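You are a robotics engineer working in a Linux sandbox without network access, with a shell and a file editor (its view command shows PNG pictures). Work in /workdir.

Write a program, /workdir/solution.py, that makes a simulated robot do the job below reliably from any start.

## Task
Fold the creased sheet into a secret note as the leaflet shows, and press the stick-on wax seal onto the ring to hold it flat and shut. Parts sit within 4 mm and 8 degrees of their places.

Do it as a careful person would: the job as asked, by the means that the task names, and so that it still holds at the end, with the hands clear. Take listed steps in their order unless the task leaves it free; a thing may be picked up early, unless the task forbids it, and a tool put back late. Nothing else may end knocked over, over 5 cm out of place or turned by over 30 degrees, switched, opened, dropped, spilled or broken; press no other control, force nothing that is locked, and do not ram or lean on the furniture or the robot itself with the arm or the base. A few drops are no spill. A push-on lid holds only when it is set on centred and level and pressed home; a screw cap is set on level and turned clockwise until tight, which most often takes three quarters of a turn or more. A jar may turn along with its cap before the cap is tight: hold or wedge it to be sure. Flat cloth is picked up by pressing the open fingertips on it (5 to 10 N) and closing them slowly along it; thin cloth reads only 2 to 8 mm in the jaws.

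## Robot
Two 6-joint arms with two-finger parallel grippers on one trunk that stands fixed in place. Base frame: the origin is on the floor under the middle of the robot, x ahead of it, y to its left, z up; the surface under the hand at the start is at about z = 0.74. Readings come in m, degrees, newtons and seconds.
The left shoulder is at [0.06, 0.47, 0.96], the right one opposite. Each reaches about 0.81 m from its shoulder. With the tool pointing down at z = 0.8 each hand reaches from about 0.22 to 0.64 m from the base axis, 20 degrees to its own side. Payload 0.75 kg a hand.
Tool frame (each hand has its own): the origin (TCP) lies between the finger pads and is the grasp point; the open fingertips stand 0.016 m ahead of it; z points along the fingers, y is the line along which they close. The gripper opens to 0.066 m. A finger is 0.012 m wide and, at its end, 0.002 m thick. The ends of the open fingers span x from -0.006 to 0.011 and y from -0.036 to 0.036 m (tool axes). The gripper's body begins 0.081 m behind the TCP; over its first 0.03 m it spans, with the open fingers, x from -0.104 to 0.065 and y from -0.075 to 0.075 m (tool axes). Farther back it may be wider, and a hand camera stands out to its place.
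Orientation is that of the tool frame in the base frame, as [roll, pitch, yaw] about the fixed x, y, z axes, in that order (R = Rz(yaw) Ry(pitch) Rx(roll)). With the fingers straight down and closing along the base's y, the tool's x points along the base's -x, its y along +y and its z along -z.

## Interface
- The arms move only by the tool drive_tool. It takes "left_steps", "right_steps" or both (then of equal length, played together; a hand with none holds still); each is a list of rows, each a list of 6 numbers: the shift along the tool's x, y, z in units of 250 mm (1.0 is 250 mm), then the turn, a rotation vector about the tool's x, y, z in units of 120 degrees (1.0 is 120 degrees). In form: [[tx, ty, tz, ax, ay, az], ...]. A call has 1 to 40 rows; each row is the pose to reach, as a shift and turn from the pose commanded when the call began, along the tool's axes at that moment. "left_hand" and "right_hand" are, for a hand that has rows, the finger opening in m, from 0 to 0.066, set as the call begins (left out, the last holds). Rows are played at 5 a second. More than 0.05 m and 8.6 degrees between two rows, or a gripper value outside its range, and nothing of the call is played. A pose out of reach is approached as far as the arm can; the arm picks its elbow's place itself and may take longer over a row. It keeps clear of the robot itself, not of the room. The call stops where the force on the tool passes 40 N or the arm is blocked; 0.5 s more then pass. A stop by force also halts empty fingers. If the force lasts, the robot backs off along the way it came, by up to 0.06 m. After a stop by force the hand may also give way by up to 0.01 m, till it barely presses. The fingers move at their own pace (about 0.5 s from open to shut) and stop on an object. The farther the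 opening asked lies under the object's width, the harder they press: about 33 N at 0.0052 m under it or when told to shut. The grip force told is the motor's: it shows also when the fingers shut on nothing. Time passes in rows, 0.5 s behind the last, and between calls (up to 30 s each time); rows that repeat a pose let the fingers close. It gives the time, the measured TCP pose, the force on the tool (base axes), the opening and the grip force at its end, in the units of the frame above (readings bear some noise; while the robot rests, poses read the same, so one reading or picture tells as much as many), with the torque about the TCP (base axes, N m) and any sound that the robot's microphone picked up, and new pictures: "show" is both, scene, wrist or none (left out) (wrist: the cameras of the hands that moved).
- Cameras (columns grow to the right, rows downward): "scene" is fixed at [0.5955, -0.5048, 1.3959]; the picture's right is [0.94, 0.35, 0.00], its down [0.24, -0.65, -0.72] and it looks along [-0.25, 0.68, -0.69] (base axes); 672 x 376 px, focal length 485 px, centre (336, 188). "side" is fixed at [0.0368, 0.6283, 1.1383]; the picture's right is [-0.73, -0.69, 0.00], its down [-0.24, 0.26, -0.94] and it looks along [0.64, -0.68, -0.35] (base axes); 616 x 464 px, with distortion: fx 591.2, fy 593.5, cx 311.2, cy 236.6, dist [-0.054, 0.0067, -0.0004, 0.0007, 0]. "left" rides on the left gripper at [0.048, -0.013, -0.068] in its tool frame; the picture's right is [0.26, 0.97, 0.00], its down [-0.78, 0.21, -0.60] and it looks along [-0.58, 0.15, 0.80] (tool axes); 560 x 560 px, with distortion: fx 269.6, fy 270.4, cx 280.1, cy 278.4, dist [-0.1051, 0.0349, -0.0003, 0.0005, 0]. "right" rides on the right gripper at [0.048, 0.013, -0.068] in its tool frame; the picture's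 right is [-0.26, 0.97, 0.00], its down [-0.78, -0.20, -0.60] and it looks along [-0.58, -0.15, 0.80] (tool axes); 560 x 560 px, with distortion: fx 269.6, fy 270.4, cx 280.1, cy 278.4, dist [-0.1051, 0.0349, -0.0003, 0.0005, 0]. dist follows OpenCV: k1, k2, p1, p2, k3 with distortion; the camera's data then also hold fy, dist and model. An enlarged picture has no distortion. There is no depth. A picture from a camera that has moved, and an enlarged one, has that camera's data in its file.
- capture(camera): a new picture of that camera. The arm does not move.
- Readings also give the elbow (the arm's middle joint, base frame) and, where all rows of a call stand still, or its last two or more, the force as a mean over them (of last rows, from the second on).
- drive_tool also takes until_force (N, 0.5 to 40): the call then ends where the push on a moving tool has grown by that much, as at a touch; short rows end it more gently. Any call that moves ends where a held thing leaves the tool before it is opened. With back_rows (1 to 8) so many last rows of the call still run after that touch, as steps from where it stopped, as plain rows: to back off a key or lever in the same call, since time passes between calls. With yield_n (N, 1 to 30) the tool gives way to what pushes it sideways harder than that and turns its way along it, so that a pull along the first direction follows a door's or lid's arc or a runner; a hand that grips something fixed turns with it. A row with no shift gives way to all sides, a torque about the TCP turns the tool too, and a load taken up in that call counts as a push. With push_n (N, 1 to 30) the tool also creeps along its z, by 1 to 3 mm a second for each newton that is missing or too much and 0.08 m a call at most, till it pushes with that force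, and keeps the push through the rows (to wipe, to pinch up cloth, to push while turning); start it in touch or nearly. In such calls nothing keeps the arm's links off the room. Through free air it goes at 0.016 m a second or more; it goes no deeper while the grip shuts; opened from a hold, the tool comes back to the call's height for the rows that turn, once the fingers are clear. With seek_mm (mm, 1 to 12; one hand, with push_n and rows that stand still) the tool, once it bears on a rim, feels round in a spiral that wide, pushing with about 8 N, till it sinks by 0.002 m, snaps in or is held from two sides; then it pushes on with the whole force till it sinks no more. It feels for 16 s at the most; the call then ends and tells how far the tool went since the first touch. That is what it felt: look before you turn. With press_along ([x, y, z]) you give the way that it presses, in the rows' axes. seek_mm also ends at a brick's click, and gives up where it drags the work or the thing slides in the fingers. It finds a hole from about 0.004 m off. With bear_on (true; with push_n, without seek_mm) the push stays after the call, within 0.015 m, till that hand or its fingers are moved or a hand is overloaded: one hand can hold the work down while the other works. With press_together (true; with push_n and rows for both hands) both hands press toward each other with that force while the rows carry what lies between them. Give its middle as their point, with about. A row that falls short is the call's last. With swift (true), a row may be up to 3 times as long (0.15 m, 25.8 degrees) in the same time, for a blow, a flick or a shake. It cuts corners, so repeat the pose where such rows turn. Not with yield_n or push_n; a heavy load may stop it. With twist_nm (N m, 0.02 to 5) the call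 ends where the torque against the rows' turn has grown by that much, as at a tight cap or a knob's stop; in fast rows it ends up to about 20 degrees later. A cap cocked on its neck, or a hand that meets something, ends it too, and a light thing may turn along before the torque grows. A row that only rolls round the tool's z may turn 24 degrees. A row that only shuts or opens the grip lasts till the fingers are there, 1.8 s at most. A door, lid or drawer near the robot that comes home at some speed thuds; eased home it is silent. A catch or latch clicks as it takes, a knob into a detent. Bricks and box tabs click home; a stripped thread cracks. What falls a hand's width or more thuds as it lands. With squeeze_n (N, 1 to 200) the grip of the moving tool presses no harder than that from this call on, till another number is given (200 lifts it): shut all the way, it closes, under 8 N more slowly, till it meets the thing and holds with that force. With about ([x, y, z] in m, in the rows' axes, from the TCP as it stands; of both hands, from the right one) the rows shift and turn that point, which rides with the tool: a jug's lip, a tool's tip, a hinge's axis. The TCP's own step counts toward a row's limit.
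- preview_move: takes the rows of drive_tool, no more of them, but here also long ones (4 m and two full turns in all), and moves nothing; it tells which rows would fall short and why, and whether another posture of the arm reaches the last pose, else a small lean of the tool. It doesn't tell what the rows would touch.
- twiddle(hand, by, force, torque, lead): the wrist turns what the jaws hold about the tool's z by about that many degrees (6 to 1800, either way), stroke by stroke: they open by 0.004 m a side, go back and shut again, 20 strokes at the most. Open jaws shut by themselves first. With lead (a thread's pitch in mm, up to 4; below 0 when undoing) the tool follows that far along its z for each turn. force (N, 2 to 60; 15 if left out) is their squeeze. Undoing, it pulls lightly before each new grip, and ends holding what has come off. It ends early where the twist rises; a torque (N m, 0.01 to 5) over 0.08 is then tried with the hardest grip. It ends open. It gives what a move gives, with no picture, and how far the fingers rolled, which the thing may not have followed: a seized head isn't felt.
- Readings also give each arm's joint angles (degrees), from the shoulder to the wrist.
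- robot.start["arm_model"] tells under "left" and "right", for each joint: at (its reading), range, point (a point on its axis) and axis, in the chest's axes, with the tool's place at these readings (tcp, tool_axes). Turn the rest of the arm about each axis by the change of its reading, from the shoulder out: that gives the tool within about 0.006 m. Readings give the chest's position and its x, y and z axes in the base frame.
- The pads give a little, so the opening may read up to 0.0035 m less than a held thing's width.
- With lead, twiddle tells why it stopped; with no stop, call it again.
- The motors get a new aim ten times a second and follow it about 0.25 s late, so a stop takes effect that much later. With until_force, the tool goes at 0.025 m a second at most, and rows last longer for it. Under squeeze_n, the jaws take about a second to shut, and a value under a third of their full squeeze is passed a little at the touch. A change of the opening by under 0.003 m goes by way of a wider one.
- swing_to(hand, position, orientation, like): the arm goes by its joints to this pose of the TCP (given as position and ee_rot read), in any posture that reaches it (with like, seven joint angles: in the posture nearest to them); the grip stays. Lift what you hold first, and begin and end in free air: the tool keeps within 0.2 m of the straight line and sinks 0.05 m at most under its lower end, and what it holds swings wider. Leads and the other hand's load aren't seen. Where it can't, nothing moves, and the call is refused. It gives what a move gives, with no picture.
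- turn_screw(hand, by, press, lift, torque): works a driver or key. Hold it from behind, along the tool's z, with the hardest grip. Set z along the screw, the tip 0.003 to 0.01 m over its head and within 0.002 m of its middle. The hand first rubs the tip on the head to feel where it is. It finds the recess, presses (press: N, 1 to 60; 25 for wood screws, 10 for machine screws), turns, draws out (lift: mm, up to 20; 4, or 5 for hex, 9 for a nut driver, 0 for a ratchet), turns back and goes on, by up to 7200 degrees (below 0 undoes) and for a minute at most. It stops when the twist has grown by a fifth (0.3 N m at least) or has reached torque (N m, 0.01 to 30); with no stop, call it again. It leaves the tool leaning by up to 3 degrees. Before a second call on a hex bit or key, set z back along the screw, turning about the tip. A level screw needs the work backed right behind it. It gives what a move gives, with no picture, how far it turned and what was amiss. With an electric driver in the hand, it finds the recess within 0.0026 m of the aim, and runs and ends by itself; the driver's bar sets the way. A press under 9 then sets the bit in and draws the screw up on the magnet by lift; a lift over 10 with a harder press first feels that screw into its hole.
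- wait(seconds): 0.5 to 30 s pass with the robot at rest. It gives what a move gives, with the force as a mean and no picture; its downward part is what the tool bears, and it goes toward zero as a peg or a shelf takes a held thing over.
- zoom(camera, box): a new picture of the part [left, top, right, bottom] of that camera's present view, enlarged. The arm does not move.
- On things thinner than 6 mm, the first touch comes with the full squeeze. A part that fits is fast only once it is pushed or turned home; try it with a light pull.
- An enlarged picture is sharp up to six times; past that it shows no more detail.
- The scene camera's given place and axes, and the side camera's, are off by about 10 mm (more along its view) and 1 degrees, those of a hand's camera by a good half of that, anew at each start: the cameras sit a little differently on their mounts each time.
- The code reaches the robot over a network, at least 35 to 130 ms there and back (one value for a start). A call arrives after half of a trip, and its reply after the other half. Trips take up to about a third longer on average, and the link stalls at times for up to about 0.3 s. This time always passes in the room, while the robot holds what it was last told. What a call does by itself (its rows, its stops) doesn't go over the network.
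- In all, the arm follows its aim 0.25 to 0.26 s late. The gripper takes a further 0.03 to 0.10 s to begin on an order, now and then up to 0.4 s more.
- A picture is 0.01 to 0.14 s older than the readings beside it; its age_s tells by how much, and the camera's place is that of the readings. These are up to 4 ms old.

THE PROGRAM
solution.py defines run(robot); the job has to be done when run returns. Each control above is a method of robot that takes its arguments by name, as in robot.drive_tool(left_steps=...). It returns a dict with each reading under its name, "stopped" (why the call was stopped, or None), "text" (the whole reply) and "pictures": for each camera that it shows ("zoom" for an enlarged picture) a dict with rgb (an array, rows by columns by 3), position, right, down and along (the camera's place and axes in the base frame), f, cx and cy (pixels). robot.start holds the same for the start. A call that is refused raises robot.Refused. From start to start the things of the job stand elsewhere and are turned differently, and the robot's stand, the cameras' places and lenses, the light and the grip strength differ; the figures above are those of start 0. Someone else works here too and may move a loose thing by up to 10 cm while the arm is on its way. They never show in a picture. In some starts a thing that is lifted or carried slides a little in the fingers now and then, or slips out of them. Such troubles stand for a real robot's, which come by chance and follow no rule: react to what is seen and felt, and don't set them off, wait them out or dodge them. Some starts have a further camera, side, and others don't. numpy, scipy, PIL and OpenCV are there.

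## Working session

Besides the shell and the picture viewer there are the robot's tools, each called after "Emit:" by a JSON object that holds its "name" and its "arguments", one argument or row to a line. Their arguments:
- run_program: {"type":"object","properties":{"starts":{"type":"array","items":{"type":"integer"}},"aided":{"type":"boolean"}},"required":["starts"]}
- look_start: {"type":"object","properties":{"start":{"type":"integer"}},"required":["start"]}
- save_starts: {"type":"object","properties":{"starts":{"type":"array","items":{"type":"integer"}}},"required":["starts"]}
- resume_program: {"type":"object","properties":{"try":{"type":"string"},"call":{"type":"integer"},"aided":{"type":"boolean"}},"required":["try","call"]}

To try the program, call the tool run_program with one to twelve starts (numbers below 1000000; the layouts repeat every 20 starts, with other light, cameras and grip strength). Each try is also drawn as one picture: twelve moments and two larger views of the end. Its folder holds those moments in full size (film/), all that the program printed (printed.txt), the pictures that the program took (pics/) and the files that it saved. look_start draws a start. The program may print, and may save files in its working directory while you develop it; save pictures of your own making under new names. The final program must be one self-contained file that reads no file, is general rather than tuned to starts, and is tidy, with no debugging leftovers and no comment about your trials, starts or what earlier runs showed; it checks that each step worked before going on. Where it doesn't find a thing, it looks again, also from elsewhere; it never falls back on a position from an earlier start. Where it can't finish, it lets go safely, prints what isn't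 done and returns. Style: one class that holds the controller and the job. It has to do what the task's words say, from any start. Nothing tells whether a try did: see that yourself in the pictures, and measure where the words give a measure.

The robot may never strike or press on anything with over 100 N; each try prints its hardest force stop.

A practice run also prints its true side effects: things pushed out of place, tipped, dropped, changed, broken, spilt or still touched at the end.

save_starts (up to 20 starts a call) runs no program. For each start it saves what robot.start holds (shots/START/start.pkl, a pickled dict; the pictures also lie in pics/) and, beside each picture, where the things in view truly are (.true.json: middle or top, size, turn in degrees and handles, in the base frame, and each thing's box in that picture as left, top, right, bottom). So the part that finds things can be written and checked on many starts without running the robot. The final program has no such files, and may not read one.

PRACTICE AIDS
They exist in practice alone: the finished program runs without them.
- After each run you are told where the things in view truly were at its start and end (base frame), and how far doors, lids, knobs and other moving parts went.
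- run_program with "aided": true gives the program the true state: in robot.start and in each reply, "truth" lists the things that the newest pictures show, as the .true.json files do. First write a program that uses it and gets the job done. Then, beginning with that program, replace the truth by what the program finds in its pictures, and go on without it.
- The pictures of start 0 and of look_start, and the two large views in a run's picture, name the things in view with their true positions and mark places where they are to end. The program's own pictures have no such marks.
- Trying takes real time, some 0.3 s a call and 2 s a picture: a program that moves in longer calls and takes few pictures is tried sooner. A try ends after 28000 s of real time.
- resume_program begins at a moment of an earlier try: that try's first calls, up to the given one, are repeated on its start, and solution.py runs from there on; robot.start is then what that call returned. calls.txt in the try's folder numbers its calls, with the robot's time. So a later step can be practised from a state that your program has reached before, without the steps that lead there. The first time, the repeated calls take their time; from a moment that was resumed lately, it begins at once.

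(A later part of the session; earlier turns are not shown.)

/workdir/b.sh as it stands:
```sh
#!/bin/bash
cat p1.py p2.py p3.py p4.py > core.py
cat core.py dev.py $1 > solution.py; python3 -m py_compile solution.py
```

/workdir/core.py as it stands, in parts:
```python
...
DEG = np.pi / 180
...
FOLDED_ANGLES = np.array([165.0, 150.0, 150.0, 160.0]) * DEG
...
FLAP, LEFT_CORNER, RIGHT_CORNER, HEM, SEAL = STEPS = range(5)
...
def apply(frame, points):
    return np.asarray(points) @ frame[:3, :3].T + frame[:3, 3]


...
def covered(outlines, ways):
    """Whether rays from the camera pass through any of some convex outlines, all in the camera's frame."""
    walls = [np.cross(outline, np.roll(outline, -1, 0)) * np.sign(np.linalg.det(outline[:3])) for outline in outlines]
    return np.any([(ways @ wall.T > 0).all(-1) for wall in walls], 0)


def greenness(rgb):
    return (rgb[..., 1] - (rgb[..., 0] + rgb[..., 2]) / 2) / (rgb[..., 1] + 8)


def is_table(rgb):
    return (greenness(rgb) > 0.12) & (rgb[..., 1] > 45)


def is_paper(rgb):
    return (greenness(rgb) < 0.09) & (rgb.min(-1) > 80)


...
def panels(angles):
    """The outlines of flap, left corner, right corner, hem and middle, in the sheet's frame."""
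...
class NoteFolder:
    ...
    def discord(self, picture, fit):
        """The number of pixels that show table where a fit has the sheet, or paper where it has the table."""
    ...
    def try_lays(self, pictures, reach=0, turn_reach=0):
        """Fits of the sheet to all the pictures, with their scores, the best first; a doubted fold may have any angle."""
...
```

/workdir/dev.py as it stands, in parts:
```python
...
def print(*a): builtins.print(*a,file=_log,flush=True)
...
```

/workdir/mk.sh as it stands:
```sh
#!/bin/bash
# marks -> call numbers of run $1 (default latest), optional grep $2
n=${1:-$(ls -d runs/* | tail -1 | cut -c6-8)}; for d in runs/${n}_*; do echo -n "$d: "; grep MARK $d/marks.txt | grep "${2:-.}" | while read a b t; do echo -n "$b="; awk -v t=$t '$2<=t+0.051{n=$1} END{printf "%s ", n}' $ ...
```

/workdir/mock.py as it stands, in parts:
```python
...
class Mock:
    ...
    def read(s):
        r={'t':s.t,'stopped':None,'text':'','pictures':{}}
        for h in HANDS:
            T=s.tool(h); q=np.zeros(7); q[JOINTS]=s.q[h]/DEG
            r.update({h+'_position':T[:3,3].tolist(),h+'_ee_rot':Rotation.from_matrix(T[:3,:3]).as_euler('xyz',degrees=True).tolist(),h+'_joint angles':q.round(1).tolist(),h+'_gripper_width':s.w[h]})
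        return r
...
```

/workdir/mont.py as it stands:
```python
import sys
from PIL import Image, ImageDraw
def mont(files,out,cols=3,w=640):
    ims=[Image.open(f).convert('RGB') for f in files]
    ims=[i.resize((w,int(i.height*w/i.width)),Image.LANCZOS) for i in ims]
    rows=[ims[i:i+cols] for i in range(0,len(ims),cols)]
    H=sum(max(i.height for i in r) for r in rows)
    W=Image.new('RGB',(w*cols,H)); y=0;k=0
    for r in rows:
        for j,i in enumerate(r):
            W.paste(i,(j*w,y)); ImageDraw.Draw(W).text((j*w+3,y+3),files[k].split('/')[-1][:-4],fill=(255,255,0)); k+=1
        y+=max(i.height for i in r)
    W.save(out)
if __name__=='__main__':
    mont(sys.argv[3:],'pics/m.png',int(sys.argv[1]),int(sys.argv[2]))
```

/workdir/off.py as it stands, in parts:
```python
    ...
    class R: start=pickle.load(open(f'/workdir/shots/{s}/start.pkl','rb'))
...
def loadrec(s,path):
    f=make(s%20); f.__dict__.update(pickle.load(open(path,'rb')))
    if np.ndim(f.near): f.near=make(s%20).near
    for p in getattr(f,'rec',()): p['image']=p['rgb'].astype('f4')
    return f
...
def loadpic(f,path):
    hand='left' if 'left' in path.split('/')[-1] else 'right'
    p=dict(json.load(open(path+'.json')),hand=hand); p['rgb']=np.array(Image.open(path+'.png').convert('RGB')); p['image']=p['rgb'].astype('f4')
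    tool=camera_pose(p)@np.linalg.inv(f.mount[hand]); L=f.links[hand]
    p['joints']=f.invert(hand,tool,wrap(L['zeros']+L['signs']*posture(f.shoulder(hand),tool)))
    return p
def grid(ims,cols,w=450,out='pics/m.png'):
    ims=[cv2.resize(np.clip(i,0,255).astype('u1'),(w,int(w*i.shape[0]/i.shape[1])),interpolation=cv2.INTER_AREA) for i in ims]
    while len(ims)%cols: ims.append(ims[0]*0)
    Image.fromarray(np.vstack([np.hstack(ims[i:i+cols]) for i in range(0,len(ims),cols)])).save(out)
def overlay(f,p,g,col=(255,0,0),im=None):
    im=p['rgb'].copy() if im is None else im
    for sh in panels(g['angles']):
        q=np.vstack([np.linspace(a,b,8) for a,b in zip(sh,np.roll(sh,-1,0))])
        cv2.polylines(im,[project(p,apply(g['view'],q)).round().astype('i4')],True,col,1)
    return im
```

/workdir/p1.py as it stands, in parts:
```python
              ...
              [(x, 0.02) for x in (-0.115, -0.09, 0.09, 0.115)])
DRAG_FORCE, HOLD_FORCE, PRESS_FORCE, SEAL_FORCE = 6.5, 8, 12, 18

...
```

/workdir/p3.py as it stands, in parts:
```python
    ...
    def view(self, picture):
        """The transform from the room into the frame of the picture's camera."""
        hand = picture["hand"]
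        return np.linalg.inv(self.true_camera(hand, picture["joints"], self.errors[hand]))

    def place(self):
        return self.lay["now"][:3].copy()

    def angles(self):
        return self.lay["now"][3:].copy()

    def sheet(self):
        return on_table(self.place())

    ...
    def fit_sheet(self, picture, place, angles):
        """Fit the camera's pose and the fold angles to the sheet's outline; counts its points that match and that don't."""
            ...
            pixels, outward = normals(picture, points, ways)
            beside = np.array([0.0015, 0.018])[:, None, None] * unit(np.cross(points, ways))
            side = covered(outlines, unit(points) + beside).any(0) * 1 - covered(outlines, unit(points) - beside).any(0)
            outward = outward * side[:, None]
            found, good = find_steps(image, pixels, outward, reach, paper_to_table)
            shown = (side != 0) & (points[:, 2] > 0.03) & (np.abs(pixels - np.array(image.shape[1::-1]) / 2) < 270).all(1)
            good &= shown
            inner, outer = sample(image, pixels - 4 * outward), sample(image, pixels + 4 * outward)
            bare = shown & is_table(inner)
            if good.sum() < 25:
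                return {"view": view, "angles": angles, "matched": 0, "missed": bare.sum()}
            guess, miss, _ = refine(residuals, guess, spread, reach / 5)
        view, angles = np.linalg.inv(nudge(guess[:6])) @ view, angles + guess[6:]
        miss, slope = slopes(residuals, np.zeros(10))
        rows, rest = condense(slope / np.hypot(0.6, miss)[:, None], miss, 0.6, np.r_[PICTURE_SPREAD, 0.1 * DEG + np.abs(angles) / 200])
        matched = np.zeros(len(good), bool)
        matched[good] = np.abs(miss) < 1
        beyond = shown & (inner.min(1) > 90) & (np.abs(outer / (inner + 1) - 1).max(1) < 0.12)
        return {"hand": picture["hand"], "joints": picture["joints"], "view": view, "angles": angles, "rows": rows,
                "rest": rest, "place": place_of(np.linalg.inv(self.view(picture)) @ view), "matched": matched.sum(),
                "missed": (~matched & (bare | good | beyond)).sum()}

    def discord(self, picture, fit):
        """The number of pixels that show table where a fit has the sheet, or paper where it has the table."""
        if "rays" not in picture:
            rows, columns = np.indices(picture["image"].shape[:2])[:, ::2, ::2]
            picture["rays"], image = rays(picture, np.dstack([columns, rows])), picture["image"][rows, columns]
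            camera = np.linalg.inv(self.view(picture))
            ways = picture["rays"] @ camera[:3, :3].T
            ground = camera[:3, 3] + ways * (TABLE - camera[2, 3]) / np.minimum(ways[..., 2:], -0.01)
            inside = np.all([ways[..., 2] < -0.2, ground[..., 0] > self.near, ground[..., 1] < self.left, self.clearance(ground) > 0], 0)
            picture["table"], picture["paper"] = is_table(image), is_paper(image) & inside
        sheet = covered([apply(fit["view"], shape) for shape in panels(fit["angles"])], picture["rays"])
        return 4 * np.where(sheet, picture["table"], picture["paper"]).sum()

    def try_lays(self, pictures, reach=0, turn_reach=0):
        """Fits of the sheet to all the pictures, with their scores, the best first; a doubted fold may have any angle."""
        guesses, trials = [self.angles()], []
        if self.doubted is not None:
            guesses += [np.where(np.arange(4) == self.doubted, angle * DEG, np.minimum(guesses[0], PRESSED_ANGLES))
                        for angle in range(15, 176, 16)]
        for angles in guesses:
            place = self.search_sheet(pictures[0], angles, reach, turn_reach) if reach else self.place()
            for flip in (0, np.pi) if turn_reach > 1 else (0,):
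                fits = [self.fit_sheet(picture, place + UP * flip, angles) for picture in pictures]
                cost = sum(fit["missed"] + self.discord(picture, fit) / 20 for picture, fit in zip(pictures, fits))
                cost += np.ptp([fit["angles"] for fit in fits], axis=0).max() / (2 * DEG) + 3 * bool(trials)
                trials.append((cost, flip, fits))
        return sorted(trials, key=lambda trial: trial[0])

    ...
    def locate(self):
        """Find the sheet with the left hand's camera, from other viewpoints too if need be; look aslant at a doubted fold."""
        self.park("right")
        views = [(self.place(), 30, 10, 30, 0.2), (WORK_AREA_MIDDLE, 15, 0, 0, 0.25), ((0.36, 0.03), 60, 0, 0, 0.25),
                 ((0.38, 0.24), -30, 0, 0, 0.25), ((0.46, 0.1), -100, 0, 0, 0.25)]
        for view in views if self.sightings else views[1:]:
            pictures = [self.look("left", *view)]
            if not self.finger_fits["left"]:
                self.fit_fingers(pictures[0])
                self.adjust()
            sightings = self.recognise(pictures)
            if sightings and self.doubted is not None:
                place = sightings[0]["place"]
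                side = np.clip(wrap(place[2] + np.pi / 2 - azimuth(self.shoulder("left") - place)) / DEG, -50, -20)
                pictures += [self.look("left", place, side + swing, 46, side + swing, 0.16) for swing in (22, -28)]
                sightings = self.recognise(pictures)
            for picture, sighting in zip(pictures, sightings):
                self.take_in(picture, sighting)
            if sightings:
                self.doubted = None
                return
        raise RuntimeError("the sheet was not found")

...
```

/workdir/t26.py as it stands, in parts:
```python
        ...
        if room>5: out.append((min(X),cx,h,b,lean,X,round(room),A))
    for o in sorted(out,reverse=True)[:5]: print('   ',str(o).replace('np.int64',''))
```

```bash
cd /workdir; ls runs/044_start79/*.pkl | tr '\n' ' '; cat > t28.py <<'E'
exec(open('off.py').read())
s=int(sys.argv[1].split('start')[1].split('/')[0]); f=loadrec(s,sys.argv[1]); T=f.try_lays(f.rec)
for c,fl,fits in T: print('%.0f'%c,[('%d/%d'%(g['matched'],g['missed']),f.discord(p,g),round(g['angles'][f.doubted]/DEG)) for p,g in zip(f.rec,fits)])
want=float(sys.argv[2]); alt=min(T,key=lambda t:abs(np.mean([g['angles'][f.doubted] for g in t[2]])/DEG-want))
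grid([overlay(f,p,g,(0,0,255),overlay(f,p,h)) for p,g,h in zip(f.rec,alt[2],T[0][2])],3,560)
E
python3 t28.py runs/044_start79/rec_33*.pkl 82 | sed 's/np.int64//g'
```

```text
runs/044_start79/f0_164.pkl runs/044_start79/f0_80.pkl runs/044_start79/f1_247.pkl runs/044_start79/f2_331.pkl runs/044_start79/f2_399.pkl runs/044_start79/f3_484.pkl runs/044_start79/f3_551.pkl runs/044_start79/f3_625.pkl runs/044_start79/f3_657.pkl runs/044_start79/f3_684.pkl runs/044_start79/f3_711.pkl runs/044_start79/f3_738.pkl runs/044_start79/f3_764.pkl runs/044_start79/f3_791.pkl runs/044_start79/f3_818.pkl runs/044_start79/rec_164.pkl runs/044_start79/rec_18.pkl runs/044_start79/rec_247.pkl runs/044_start79/rec_331.pkl runs/044_start79/rec_399.pkl runs/044_start79/rec_484.pkl runs/044_start79/rec_551.pkl runs/044_start79/rec_625.pkl 96 [('143/3', (272), 175), ('151/4', (676), 176), ('176/4', (668), 178)]
104 [('146/3', (276), 160), ('151/4', (684), 176), ('176/4', (664), 178)]
105 [('143/3', (272), 15), ('147/4', (728), 10), ('169/2', (648), -7)]
110 [('143/3', (272), 79), ('149/10', (688), 79), ('176/14', (616), 78)]
111 [('143/3', (272), 63), ('153/7', (692), 67), ('177/13', (624), 75)]
113 [('143/3', (280), 90), ('146/11', (816), 89), ('179/9', (600), 79)]
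137 [('143/3', (272), 47), ('158/4', (712), 64), ('164/22', (940), 48)]
143 [('143/3', (272), 31), ('146/6', (784), 28), ('160/24', (1024), 30)]
149 [('143/3', (272), 95), ('144/13', (1060), 95), ('166/25', (748), 95)]
181 [('143/3', (272), 111), ('141/17', (1456), 111), ('163/28', (864), 112)]
187 [('146/3', (276), 143), ('138/18', (1524), 143), ('160/24', (952), 147)]
196 [('143/3', (272), 127), ('139/19', (1652), 125), ('161/26', (928), 129)]
```

View /workdir/pics/m.png

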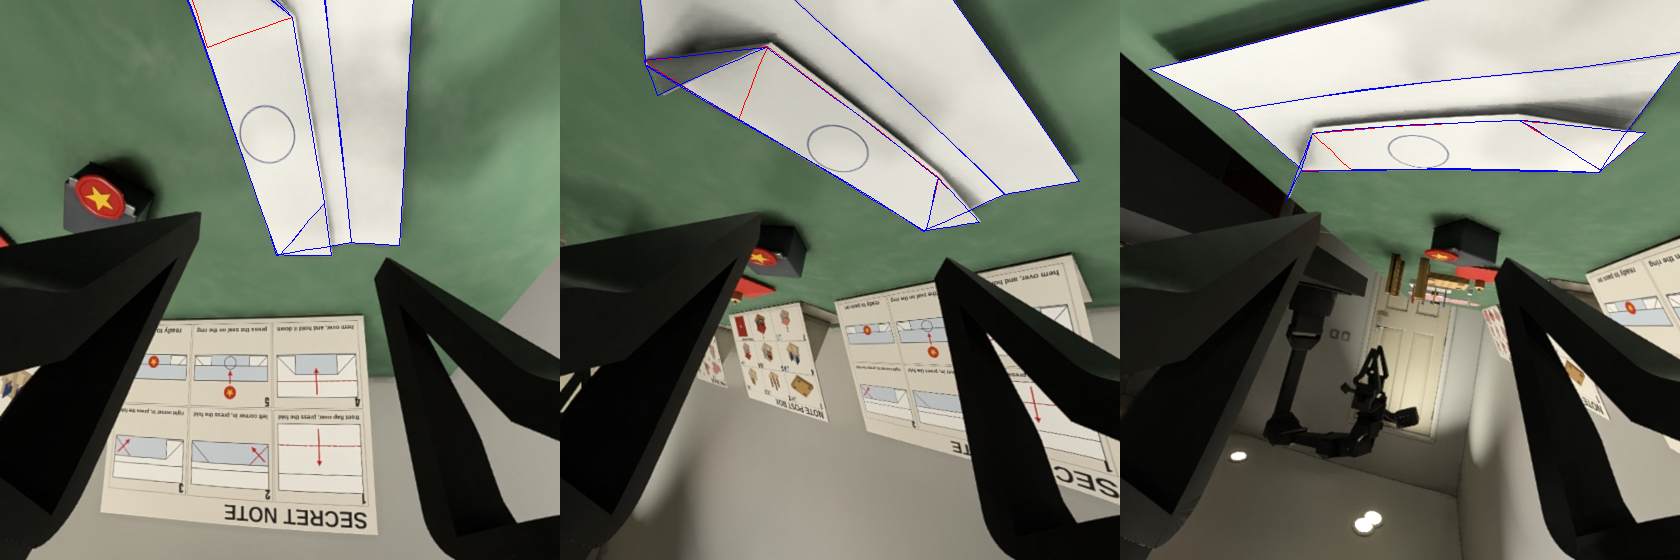

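```bash
cd /workdir; cat > t29.py <<'E'
# margins of the hypothesis test on all recorded checks of runs
exec(open('off.py').read())
import re,multiprocessing as mp
def cases(runs):
    for d in sorted(sum((glob.glob('runs/%s_*'%r) for r in runs),[])):
        L=[l for l in open(d+'/log.txt') if ' locate ' in l and '| T' in l]
        for p in sorted(glob.glob(d+'/rec_*.pkl'),key=lambda p:int(p.split('_')[-1][:-4]))[1:]:
            t=int(p.split('_')[-1][:-4]); l=min(L,key=lambda l:abs(int(l.split()[0][1:])-t))
            yield p,l.split('| T')[1].split()[:4]
def one(c):
    p,T=c; f=loadrec(int(p.split('start')[1].split('/')[0]),p)
    if len(f.rec)<3 or T[f.doubted]=='-': return None
    for q in f.rec:
        for k in ('rays','table','paper'): q.pop(k,None)
    true=float(T[f.doubted]); R=f.try_lays(f.rec)
    if min(g['matched'] for g in R[0][2])<50: R=f.try_lays(f.rec,.048,18*DEG)
    ang=lambda t:np.median([g['angles'][f.doubted] for g in t[2]])/DEG
    cls=lambda a:int(a>65)+int(a>FOLDED_ANGLES[f.doubted]/DEG)
    right=[t for t in R if cls(ang(t))==cls(true)]; wrong=[t for t in R if cls(ang(t))!=cls(true)]
    return (wrong[0][0]-right[0][0] if right else -999,p[5:],f.doubted,true,round(ang(right[0])) if right else None,round(ang(wrong[0])))
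if __name__=='__main__':
    cv2.setNumThreads(1)
    out=sorted(r for r in mp.Pool(2).map(one,list(cases(sys.argv[1:]))) if r)
    for r in out[:16]: print('%.0f'%r[0],*r[1:])
    print(len(out),'median %.0f'%np.median([r[0] for r in out]),'worst angle error',max(abs(r[3]-r[4]) for r in out if r[4]))
E
export OMP_NUM_THREADS=1 OPENBLAS_NUM_THREADS=1; time python3 t29.py 044; python3 - <<'E'
exec(open('/workdir/off.py').read())
f=loadrec(79,'/workdir/runs/044_start79/rec_331.pkl'); im=f.rec[1]['image']
for y in range(58,96,6): print([im[y,x].astype(int).tolist() for x in range(92,124,6)])
E
```

```text
-13 044_start79/rec_331.pkl 1 82.0 79 176
19 044_start76/rec_458.pkl 1 83.0 85 176
46 044_start65/rec_351.pkl 1 84.0 90 178
52 044_start78/rec_590.pkl 2 162.0 163 4
52 044_start65/rec_595.pkl 2 162.0 163 4
53 044_start74/rec_596.pkl 2 162.0 163 4
57 044_start66/rec_646.pkl 2 162.0 163 3
57 044_start61/rec_668.pkl 2 162.0 163 3
57 044_start76/rec_720.pkl 2 162.0 163 4
58 044_start78/rec_498.pkl 2 85.0 86 178
58 044_start79/rec_484.pkl 2 162.0 163 23
59 044_start61/rec_337.pkl 1 84.0 90 177
59 044_start66/rec_388.pkl 1 84.0 90 63
59 044_start62/rec_547.pkl 2 162.0 163 4
60 044_start73/rec_492.pkl 2 83.0 82 178
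60 044_start73/rec_580.pkl 2 162.0 163 3
122 median 213 worst angle error 12.0
[[71, 71, 65], [67, 68, 61], [69, 71, 65], [68, 70, 64], [65, 68, 62], [68, 71, 64]]
[[79, 81, 74], [81, 84, 76], [83, 86, 78], [82, 85, 77], [81, 83, 76], [79, 83, 74]]
[[94, 98, 88], [95, 97, 88], [90, 93, 85], [89, 92, 84], [86, 91, 80], [84, 89, 79]]
[[79, 98, 76], [93, 97, 86], [87, 92, 81], [85, 89, 79], [85, 91, 81], [86, 92, 81]]
[[77, 104, 76], [88, 95, 82], [86, 90, 80], [80, 86, 76], [84, 88, 78], [83, 88, 77]]
[[79, 105, 78], [83, 104, 80], [84, 89, 79], [77, 82, 72], [144, 151, 137], [80, 96, 75]]
[[76, 102, 75], [78, 103, 76], [162, 173, 156], [77, 100, 74], [79, 103, 77], [81, 104, 78]]
real	1m44.810s
user	3m23.358s
sys	0m0.862s
```

```bash
cd /workdir; python3 - <<'E'
s=open('p3.py').read()
a='''            picture["table"], picture["paper"] = is_table(image), is_paper(image) & inside
'''
b='''            dark = cv2.connectedComponents((image.max(-1) < 72).astype("u1"))[1]
            fingers = np.isin(dark, dark[-1]) & (dark > 0)
            picture["table"], picture["paper"] = is_table(image), (greenness(image) < 0.1) & inside & ~fingers
'''
assert a in s; s=s.replace(a,b)
a='''                cost += np.ptp([fit["angles"] for fit in fits], axis=0).max() / (2 * DEG) + 3 * bool(trials)
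'''
b='''                found = np.array([fit["angles"] for fit in fits])
                hidden = self.doubted in (LEFT_CORNER, RIGHT_CORNER) and abs(np.median(found[:, self.doubted]) - 89 * DEG) > 81 * DEG
                cost += np.ptp(found, axis=0).max() / (2 * DEG) + 3 * bool(trials) + 40 * hidden
'''
assert a in s; s=s.replace(a,b)
open('p3.py','w').write(s)
E
./b.sh; export OMP_NUM_THREADS=1 OPENBLAS_NUM_THREADS=1; python3 t29.py 044; grep -n "confirm" runs/044_start71/log.txt | sed -n 5,16p | cut -c1-120; ./mk.sh 044 | grep "start71\|start78\|start74"
```

```text
1 044_start79/rec_331.pkl 1 82.0 79 10
29 044_start76/rec_458.pkl 1 83.0 85 9
58 044_start79/rec_484.pkl 2 162.0 163 23
59 044_start78/rec_590.pkl 2 162.0 163 23
60 044_start66/rec_388.pkl 1 84.0 90 63
61 044_start76/rec_531.pkl 1 162.0 163 9
63 044_start62/rec_547.pkl 2 162.0 163 21
64 044_start66/rec_646.pkl 2 162.0 163 20
67 044_start65/rec_351.pkl 1 84.0 90 63
70 044_start70/rec_578.pkl 2 162.0 163 23
72 044_start61/rec_668.pkl 2 162.0 163 22
75 044_start76/rec_720.pkl 2 162.0 163 21
77 044_start74/rec_365.pkl 1 84.0 79 63
78 044_start79/rec_399.pkl 2 80.0 79 9
80 044_start78/rec_498.pkl 2 85.0 86 159
81 044_start69/rec_402.pkl 1 162.0 162 9
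122 median 216 worst angle error 12.0
21:  confirm left 91/1 sur 4 d [-0.1  0.2 -0. ]
23:!! t242 confirm RuntimeError('the sheet has been moved') | T 79 16 16 19 (412 39 -3) []
24:  confirm right 0/42 sur -1 d [0. 0. 0.]
26:  confirm left 91/0 sur 2 d [ 0.4 -0.1 -0. ]
28:!! t269 confirm RuntimeError('the sheet has been moved') | T 78 16 16 19 (411 41 -3) []
29:  confirm right 0/44 sur -1 d [0. 0. 0.]
31:  confirm left 90/0 sur 4 d [-0.1 -0.1 -0. ]
33:!! t298 confirm RuntimeError('the sheet has been moved') | T 78 16 16 19 (410 42 -3) []
34:  confirm right 0/48 sur -1 d [0. 0. 0.]
36:  confirm left 90/0 sur 3 d [ 0.3 -0.2 -0. ]
38:!! t330 confirm RuntimeError('the sheet has been moved') | T 77 16 16 19 (408 45 -3) []
39:  confirm right 0/48 sur -1 d [0. 0. 0.]
runs/044_start71: f0_81=38 f0_223=98 f0_255=111 f0_283=123 f0_312=136 f0_343=152 f1_414=189 f1_477=216 f2_550=249 f2_635=290 f2_717=330 f3_808=377 f3_872=404 seal_955=444 seal_1097=537 
runs/044_start74: f0_78=40 f0_180=84 f0_201=94 f0_221=105 f1_283=135 f1_365=175 f2_438=210 f2_515=248 f3_596=289 f3_660=317 seal_739=357 seal_874=447 
runs/044_start78: f0_83=40 f0_209=98 f1_280=133 f1_361=171 f2_434=205 f2_498=232 f3_590=283 f3_653=310 seal_739=354 seal_869=436 seal_1003=525 seal_1146=623 seal_1267=700 
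```

```bash
cd /workdir; cat >> t28.py <<'E'
ims=[]
for p,g in zip(f.rec,alt[2]):
    sh=covered([apply(g['view'],s) for s in panels(g['angles'])],p['rays']); im=p['rgb'][::2,::2].copy()
    im[sh&p['table']]=(255,0,0); im[~sh&p['paper']]=(0,0,255); ims.append(im[:140])
grid(ims,2,700,'pics/m2.png')
E
sed -i 's/T=f.try_lays(f.rec)/[q.pop("rays",0) for q in f.rec]; T=f.try_lays(f.rec)/' t28.py; python3 t28.py runs/044_start79/rec_331.pkl 80 | sed 's/np.int64//g' | head -5
```

```text
239 [('143/3', (1128), 79), ('149/10', (1492), 79), ('176/14', (1552), 78)]
241 [('143/3', (1128), 15), ('147/4', (1656), 10), ('169/2', (1568), -7)]
242 [('143/3', (1136), 90), ('146/11', (1604), 89), ('179/9', (1532), 79)]
247 [('143/3', (1128), 63), ('153/7', (1620), 67), ('177/13', (1560), 75)]
272 [('143/3', (1128), 47), ('158/4', (1636), 64), ('164/22', (1868), 48)]
```

View /workdir/pics/m2.png

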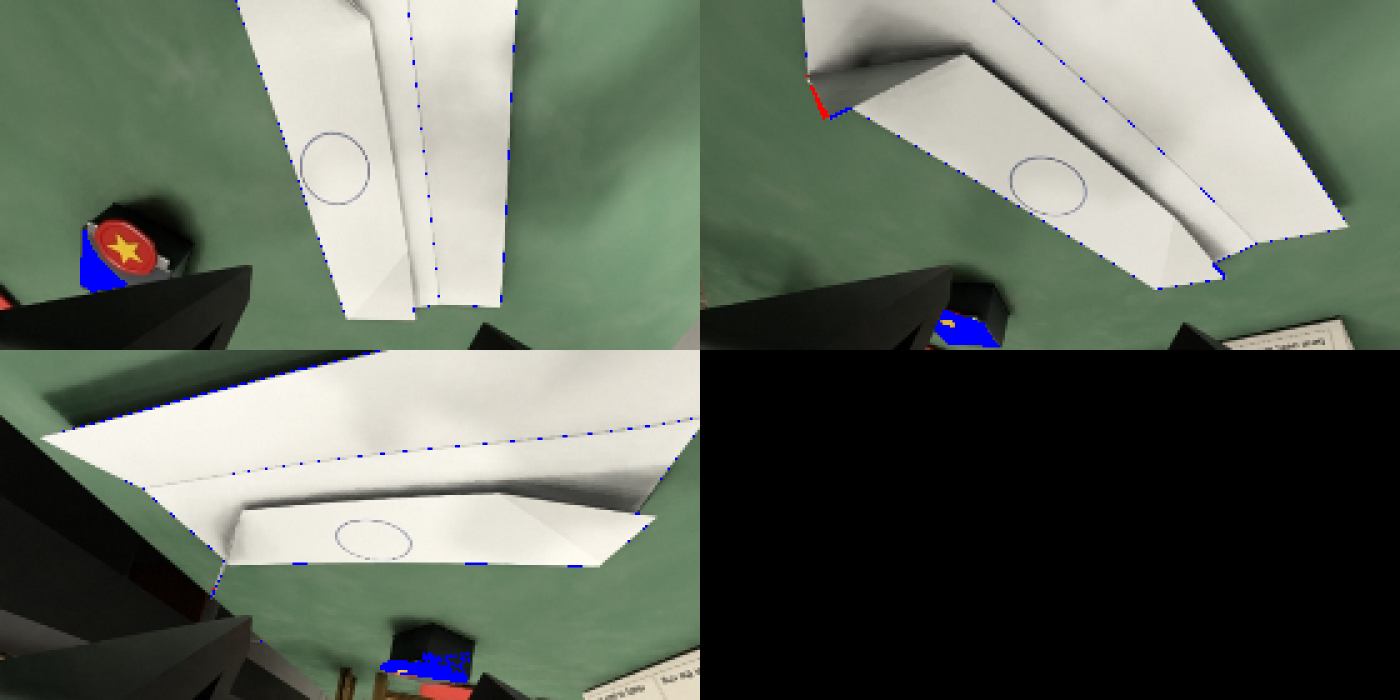

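```bash
cd /workdir; python3 - <<'E'
s=open('p3.py').read()
s=s.replace("side + swing, 0.16) for swing in (22, -28)]","side + swing, 0.16) for swing in VIEW_SWINGS[self.doubted]]")
open('p3.py','w').write(s)
s=open('p1.py').read()
s=s.replace("DRAG_FORCE, HOLD_FORCE,","VIEW_SWINGS = ((22, -28), (22, 2, -12), (-28, -6), (22, -28))\nDRAG_FORCE, HOLD_FORCE,")
open('p1.py','w').write(s)
E
./b.sh; ls runs/044_start71/pics | grep png | sed -n 18,36p | tr '\n' ' '; cat > t30.py <<'E'
exec(open('off.py').read())
d=sys.argv[1]; s=int(d.split('start')[1]); ims=[]
for pk,n in zip(sys.argv[2::2],sys.argv[3::2]):
    f=loadrec(s,f'{d}/{pk}.pkl'); p=loadpic(f,f'{d}/pics/{n}'); g=f.fit_sheet(p,f.place(),f.angles()); print(g['matched'],g['missed'],f.angles()/DEG,g['angles']/DEG)
    ims.append(overlay(f,p,g,(0,0,255),overlay(f,p,{'view':f.view(p)@f.sheet(),'angles':f.angles()})))
grid(ims,min(3,len(ims)),560)
E
```

```text
050_right.png 054_left.png 066_left.png 073_right.png 092_left.png 095_left.png 098_left.png 102_left.png 109_right.png 119_left.png 123_left.png 125_left.png 129_left.png 134_right.png 140_left.png 143_left.png 148_right.png 154_left.png 156_left.png 
```

```bash
cd /workdir; python3 t30.py runs/044_start71 f0_255 134_right f0_283 148_right
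```

```text
0 40 [78.8 14.4 15.4 18.6] [78.8 14.4 15.4 18.6]
0 47 [78.5 13.1 15.5 18.8] [78.5 13.1 15.5 18.8]
```

View /workdir/pics/m.png

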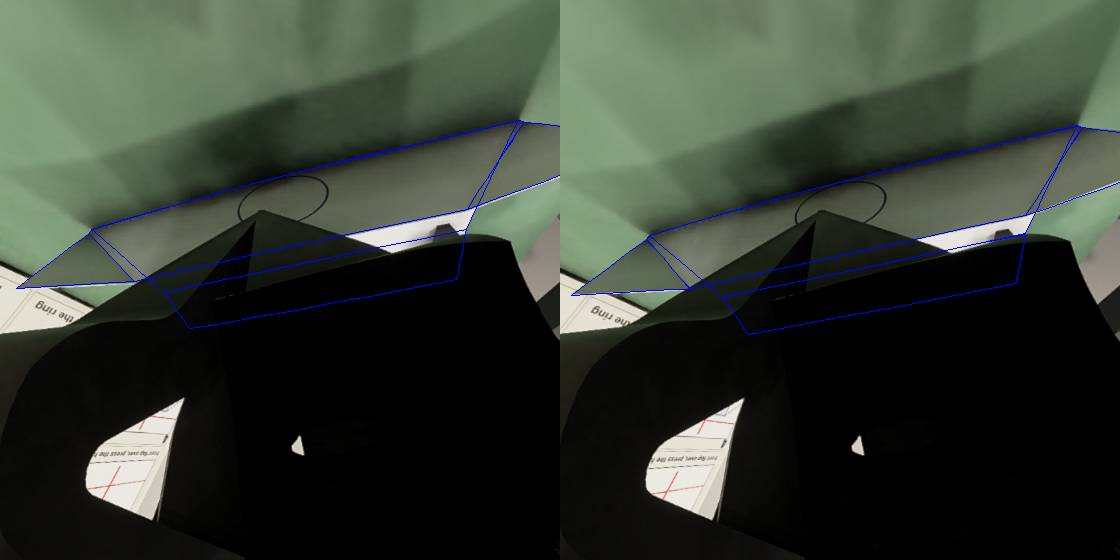

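```bash
cd /workdir; python3 - <<'E'
s=open('p3.py').read()
a='''            bare = shown & is_table(inner)
            if good.sum() < 25:
                return {"view": view, "angles": angles, "matched": 0, "missed": bare.sum()}
'''
b='''            blank = shown & (is_table(inner) | (inner.min(1) > 90)) & (np.abs(outer / (inner + 1) - 1).max(1) < 0.12)
            if good.sum() < 25:
                return {"view": view, "angles": angles, "matched": 0, "missed": blank.sum()}
'''
assert a in s; s=s.replace(a,b)
s=s.replace('''        beyond = shown & (inner.min(1) > 90) & (np.abs(outer / (inner + 1) - 1).max(1) < 0.12)
''','').replace("(bare | good | beyond)","(good | blank)")
open('p3.py','w').write(s)
E
./b.sh; python3 t30.py runs/044_start71 f0_255 134_right f0_283 148_right; awk '/bring 4/{p=1} p' runs/044_start78/log.txt | grep -v "  confirm\|views" | cut -c1-150; grep -h "  confirm" runs/044_*/log.txt | awk '{split($3,a,"/"); if(a[1]<=40 || a[2]>=15) print $2,$3}' | sort | uniq -c | sort -k1nr | awk '{printf "%s %s x%s; ",$2,$3,$1}'
```

```text
0 1 [78.8 14.4 15.4 18.6] [78.8 14.4 15.4 18.6]
0 4 [78.5 13.1 15.5 18.8] [78.5 13.1 15.5 18.8]
t772 bring 4 margin 17.2 | T 180 180 180 180 (348 35 1)
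t779 find_seal [ 476.8 -100.8  -65.6] z785 holder [505.9 -87.6] | TS [0.477, -0.107, 0.787] -66.0 0 
t791 pick_seal [477.  -99.9 -65.6] w 0.0447 | TS [0.478, -0.104, 0.807] -65.0 0 
t797 check_grasp miss [-1.5 -2.3 29.6] ring [  0.6 -16.6] z 771.1 
t799 check_grasp miss [1.2 1.3 8.1] ring [  0.7 -17.1] z 749.6 
t813 check_grasp miss [-0.5 -1.9 -0.7] ring [  0.8 -17. ] z 740.8 
t816 set_seal ring [  0.8 -17.    1.5] grasp [  0.4   1.9 -89.5] | TS [0.35, 0.02, 0.743] 1.0 2 | T 180 180 180 180 (350 40 1)
t850 seal_note False miss 2.0 | TS [0.348, 0.015, 0.743] 2.0 2 | T 180 180 180 180 (349 36 3)
  new lay, surprise 127 113/0 E [178. 179. 179. 179.] [347.  43.   3.] | T 180 178 178 179 (348 37 3)
t869 locate 113/0 E [178. 179. 179. 179.] [348.  43.   3.] | T 180 178 178 179 (348 37 3)
t897 bring 4 margin 14.9 | T 180 180 180 180 (348 38 3)
t903 find_seal [347.9  22.2   2.7] z741 holder [506.1 -86.7] | TS [0.348, 0.017, 0.743] 2.0 2 
t925 pick_seal [347.6  22.7   2.4] w 0.0445 | TS [0.349, 0.02, 0.763] 2.0 5 
t927 check_grasp miss [ 1.2  0.8 34.5] ring [  1.5 -16.7] z 776.0 
t929 check_grasp miss [-0.4 -1.3  3.8] ring [  1.5 -17.7] z 745.3 
t948 check_grasp miss [ 0.4 -0.9 -1.1] ring [  1.5 -17.7] z 740.4 
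t952 set_seal ring [  1.5 -17.7   1.5] grasp [  0.5   1.9 -88.8] | TS [0.351, 0.022, 0.743] 5.0 2 | T 180 180 180 180 (351 42 3)
t984 seal_note False miss 1.0 | TS [0.349, 0.016, 0.743] 6.0 2 | T 180 180 180 180 (350 38 4)
  new lay, surprise 113 112/0 E [178. 179. 179. 179.] [347.  45.   4.] | T 180 178 178 179 (349 39 4)
t1003 locate 112/0 E [178. 179. 179. 179.] [348.  44.   4.] | T 180 178 178 179 (349 39 4)
t1034 bring 4 margin 13.9 | T 180 180 180 180 (349 40 4)
t1040 find_seal [348.8  24.1   6.1] z741 holder [506.1 -86.7] | TS [0.349, 0.019, 0.743] 6.0 2 
t1058 pick_seal [349.1  24.1   6.2] w 0.0442 | TS [0.348, 0.021, 0.762] 7.0 7 
t1060 check_grasp miss [-3.8  0.8 29.2] ring [  1.6 -17.1] z 770.7 
t1062 check_grasp miss [ 0.2 -0.1  6.7] ring [  1.3 -17.6] z 748.2 
t1081 check_grasp miss [-0.9 -1.  -1.5] ring [  1.3 -17.6] z 740.0 
t1084 set_seal ring [  1.3 -17.6   1.5] grasp [  0.   0. -88.] | TS [0.352, 0.023, 0.743] 7.0 2 | T 180 180 180 180 (353 44 5)
t1126 seal_note False miss 1.4 | TS [0.35, 0.017, 0.743] 8.0 2 | T 180 180 180 180 (352 41 6)
  new lay, surprise 99 107/2 E [178. 179. 179. 179.] [351.  47.   6.] | T 180 177 177 179 (352 42 6)
t1146 locate 107/2 E [178. 179. 179. 179.] [352.  47.   6.] | T 180 177 177 179 (352 42 6)
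t1172 bring 4 margin 11.6 | T 180 180 180 180 (353 42 6)
t1178 find_seal [349.8  23.5   8. ] z741 holder [506.1 -86.7] | TS [0.35, 0.019, 0.743] 8.0 2 
t1196 pick_seal [349.6  23.3   8. ] w 0.0445 | TS [0.351, 0.021, 0.761] 8.0 2 
t1198 check_grasp miss [-2.5 -0.  31.1] ring [  0.6 -17.4] z 772.6 
t1199 check_grasp miss [1.5 2.  7.6] ring [  0.6 -17.6] z 749.1 
t1214 check_grasp miss [-0.4 -0.3 -1. ] ring [  0.8 -17.6] z 740.5 
t1218 set_seal ring [  0.8 -17.6   1.5] grasp [  0.5   1.1 -89.9] | TS [0.356, 0.027, 0.743] 6.0 2 | T 180 180 180 180 (355 45 6)
t1248 seal_note False miss 0.4 | TS [0.355, 0.023, 0.743] 7.0 2 | T 180 180 180 180 (353 42 7)
  new lay, surprise 117 116/0 E [178. 179. 179. 180.] [351.  47.   7.] | T 180 180 180 180 (353 42 7)
t1267 locate 116/0 E [179. 179. 179. 180.] [352.  47.   7.] | T 180 180 180 180 (353 42 7)
t1280 seal_note True miss 0.8 | TS [0.354, 0.024, 0.744] 7.0 2 | T 180 180 180 180 (353 42 7)
END t1285 | T 180 180 180 180 (353 42 7) | TS [0.354, 0.024, 0.744] 7.0 2 real 888
right 0/0 x2; right 0/48 x2; right 40/0 x2; left 111/18 x1; left 113/15 x1; left 115/26 x1; left 39/0 x1; left 40/2 x1; left 92/33 x1; left 94/16 x1; left 99/23 x1; right 0/42 x1; right 0/44 x1; right 106/39 x1; right 28/9 x1; right 34/0 x1; right 36/0 x1; right 46/21 x1; right 98/19 x1; 
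```

```bash
cd /workdir; for d in runs/044_*; do grep -h "set_seal\|seal_note" $d/log.txt | python3 -c "
import sys,re,numpy as np
o=[]
for l in sys.stdin:
    m=re.search(r'TS \[(.*?)\] (\S+) (\S+) \| T (.*?) \((.*?)\)',l)
    if not m: continue
    s=np.array(eval(m[1]))*1e3; x,y,a=map(float,m[5].split()); r=((s[0]-x)+1j*(s[1]-y))*np.exp(-1j*np.radians(a))
    o.append('%s(%.0f,%.1f) z%.0f t%s dy%.0f'%(l.split()[1][:3],r.real,r.imag,s[2],m[3],float(m[2])-a))
print('$d'[-2:],' | '.join(o))"; done; python3 mont.py 3 500 $(ls runs/044_start78/pics/*right.png | tail -1) $(ls runs/044_start62/pics/*right.png | tail -1) $(ls runs/044_start65/pics/*right.png | tail -1)
```

```text
61 set(-1,-19.0) z743 t2 dy0 | sea(-1,-19.0) z743 t2 dy0 | sea(-1,-19.0) z744 t2 dy0
62 set(0,-17.0) z744 t2 dy0 | sea(-0,-16.0) z744 t0 dy0 | sea(1,-16.1) z744 t0 dy0
65 set(-1,-18.0) z743 t2 dy0 | sea(-1,-18.0) z743 t2 dy0 | sea(-1,-18.0) z744 t2 dy-1
66 set(-0,-18.0) z744 t0 dy0 | sea(-1,-19.0) z744 t0 dy0 | sea(-1,-18.0) z744 t0 dy0
69 set(0,-17.0) z744 t0 dy0 | sea(-0,-18.1) z744 t0 dy0 | sea(0,-17.0) z744 t0 dy0
70 set(0,-16.0) z744 t2 dy0 | sea(1,-16.0) z744 t0 dy-1 | sea(1,-17.0) z744 t0 dy0
71 set(0,-19.0) z743 t2 dy0 | sea(-0,-19.0) z743 t2 dy0 | sea(-0,-19.0) z744 t2 dy0
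73 set(-1,-18.2) z743 t2 dy0 | sea(-1,-17.1) z744 t0 dy-1 | sea(-1,-18.1) z744 t0 dy-1
74 set(-1,-18.0) z743 t2 dy0 | sea(0,-17.0) z744 t0 dy-1 | sea(-1,-18.0) z744 t0 dy-1
76 set(0,-17.0) z744 t2 dy0 | sea(1,-17.1) z744 t0 dy0 | sea(1,-17.1) z744 t0 dy0
78 set(-0,-20.0) z743 t2 dy0 | sea(-2,-20.9) z743 t2 dy-1 | set(-1,-20.0) z743 t2 dy2 | sea(-3,-21.9) z743 t2 dy2 | set(-3,-20.8) z743 t2 dy2 | sea(-4,-23.7) z743 t2 dy2 | set(-1,-18.0) z743 t2 dy0 | sea(-0,-19.1) z743 t2 dy0 | sea(-1,-18.0) z744 t2 dy0
79 
```

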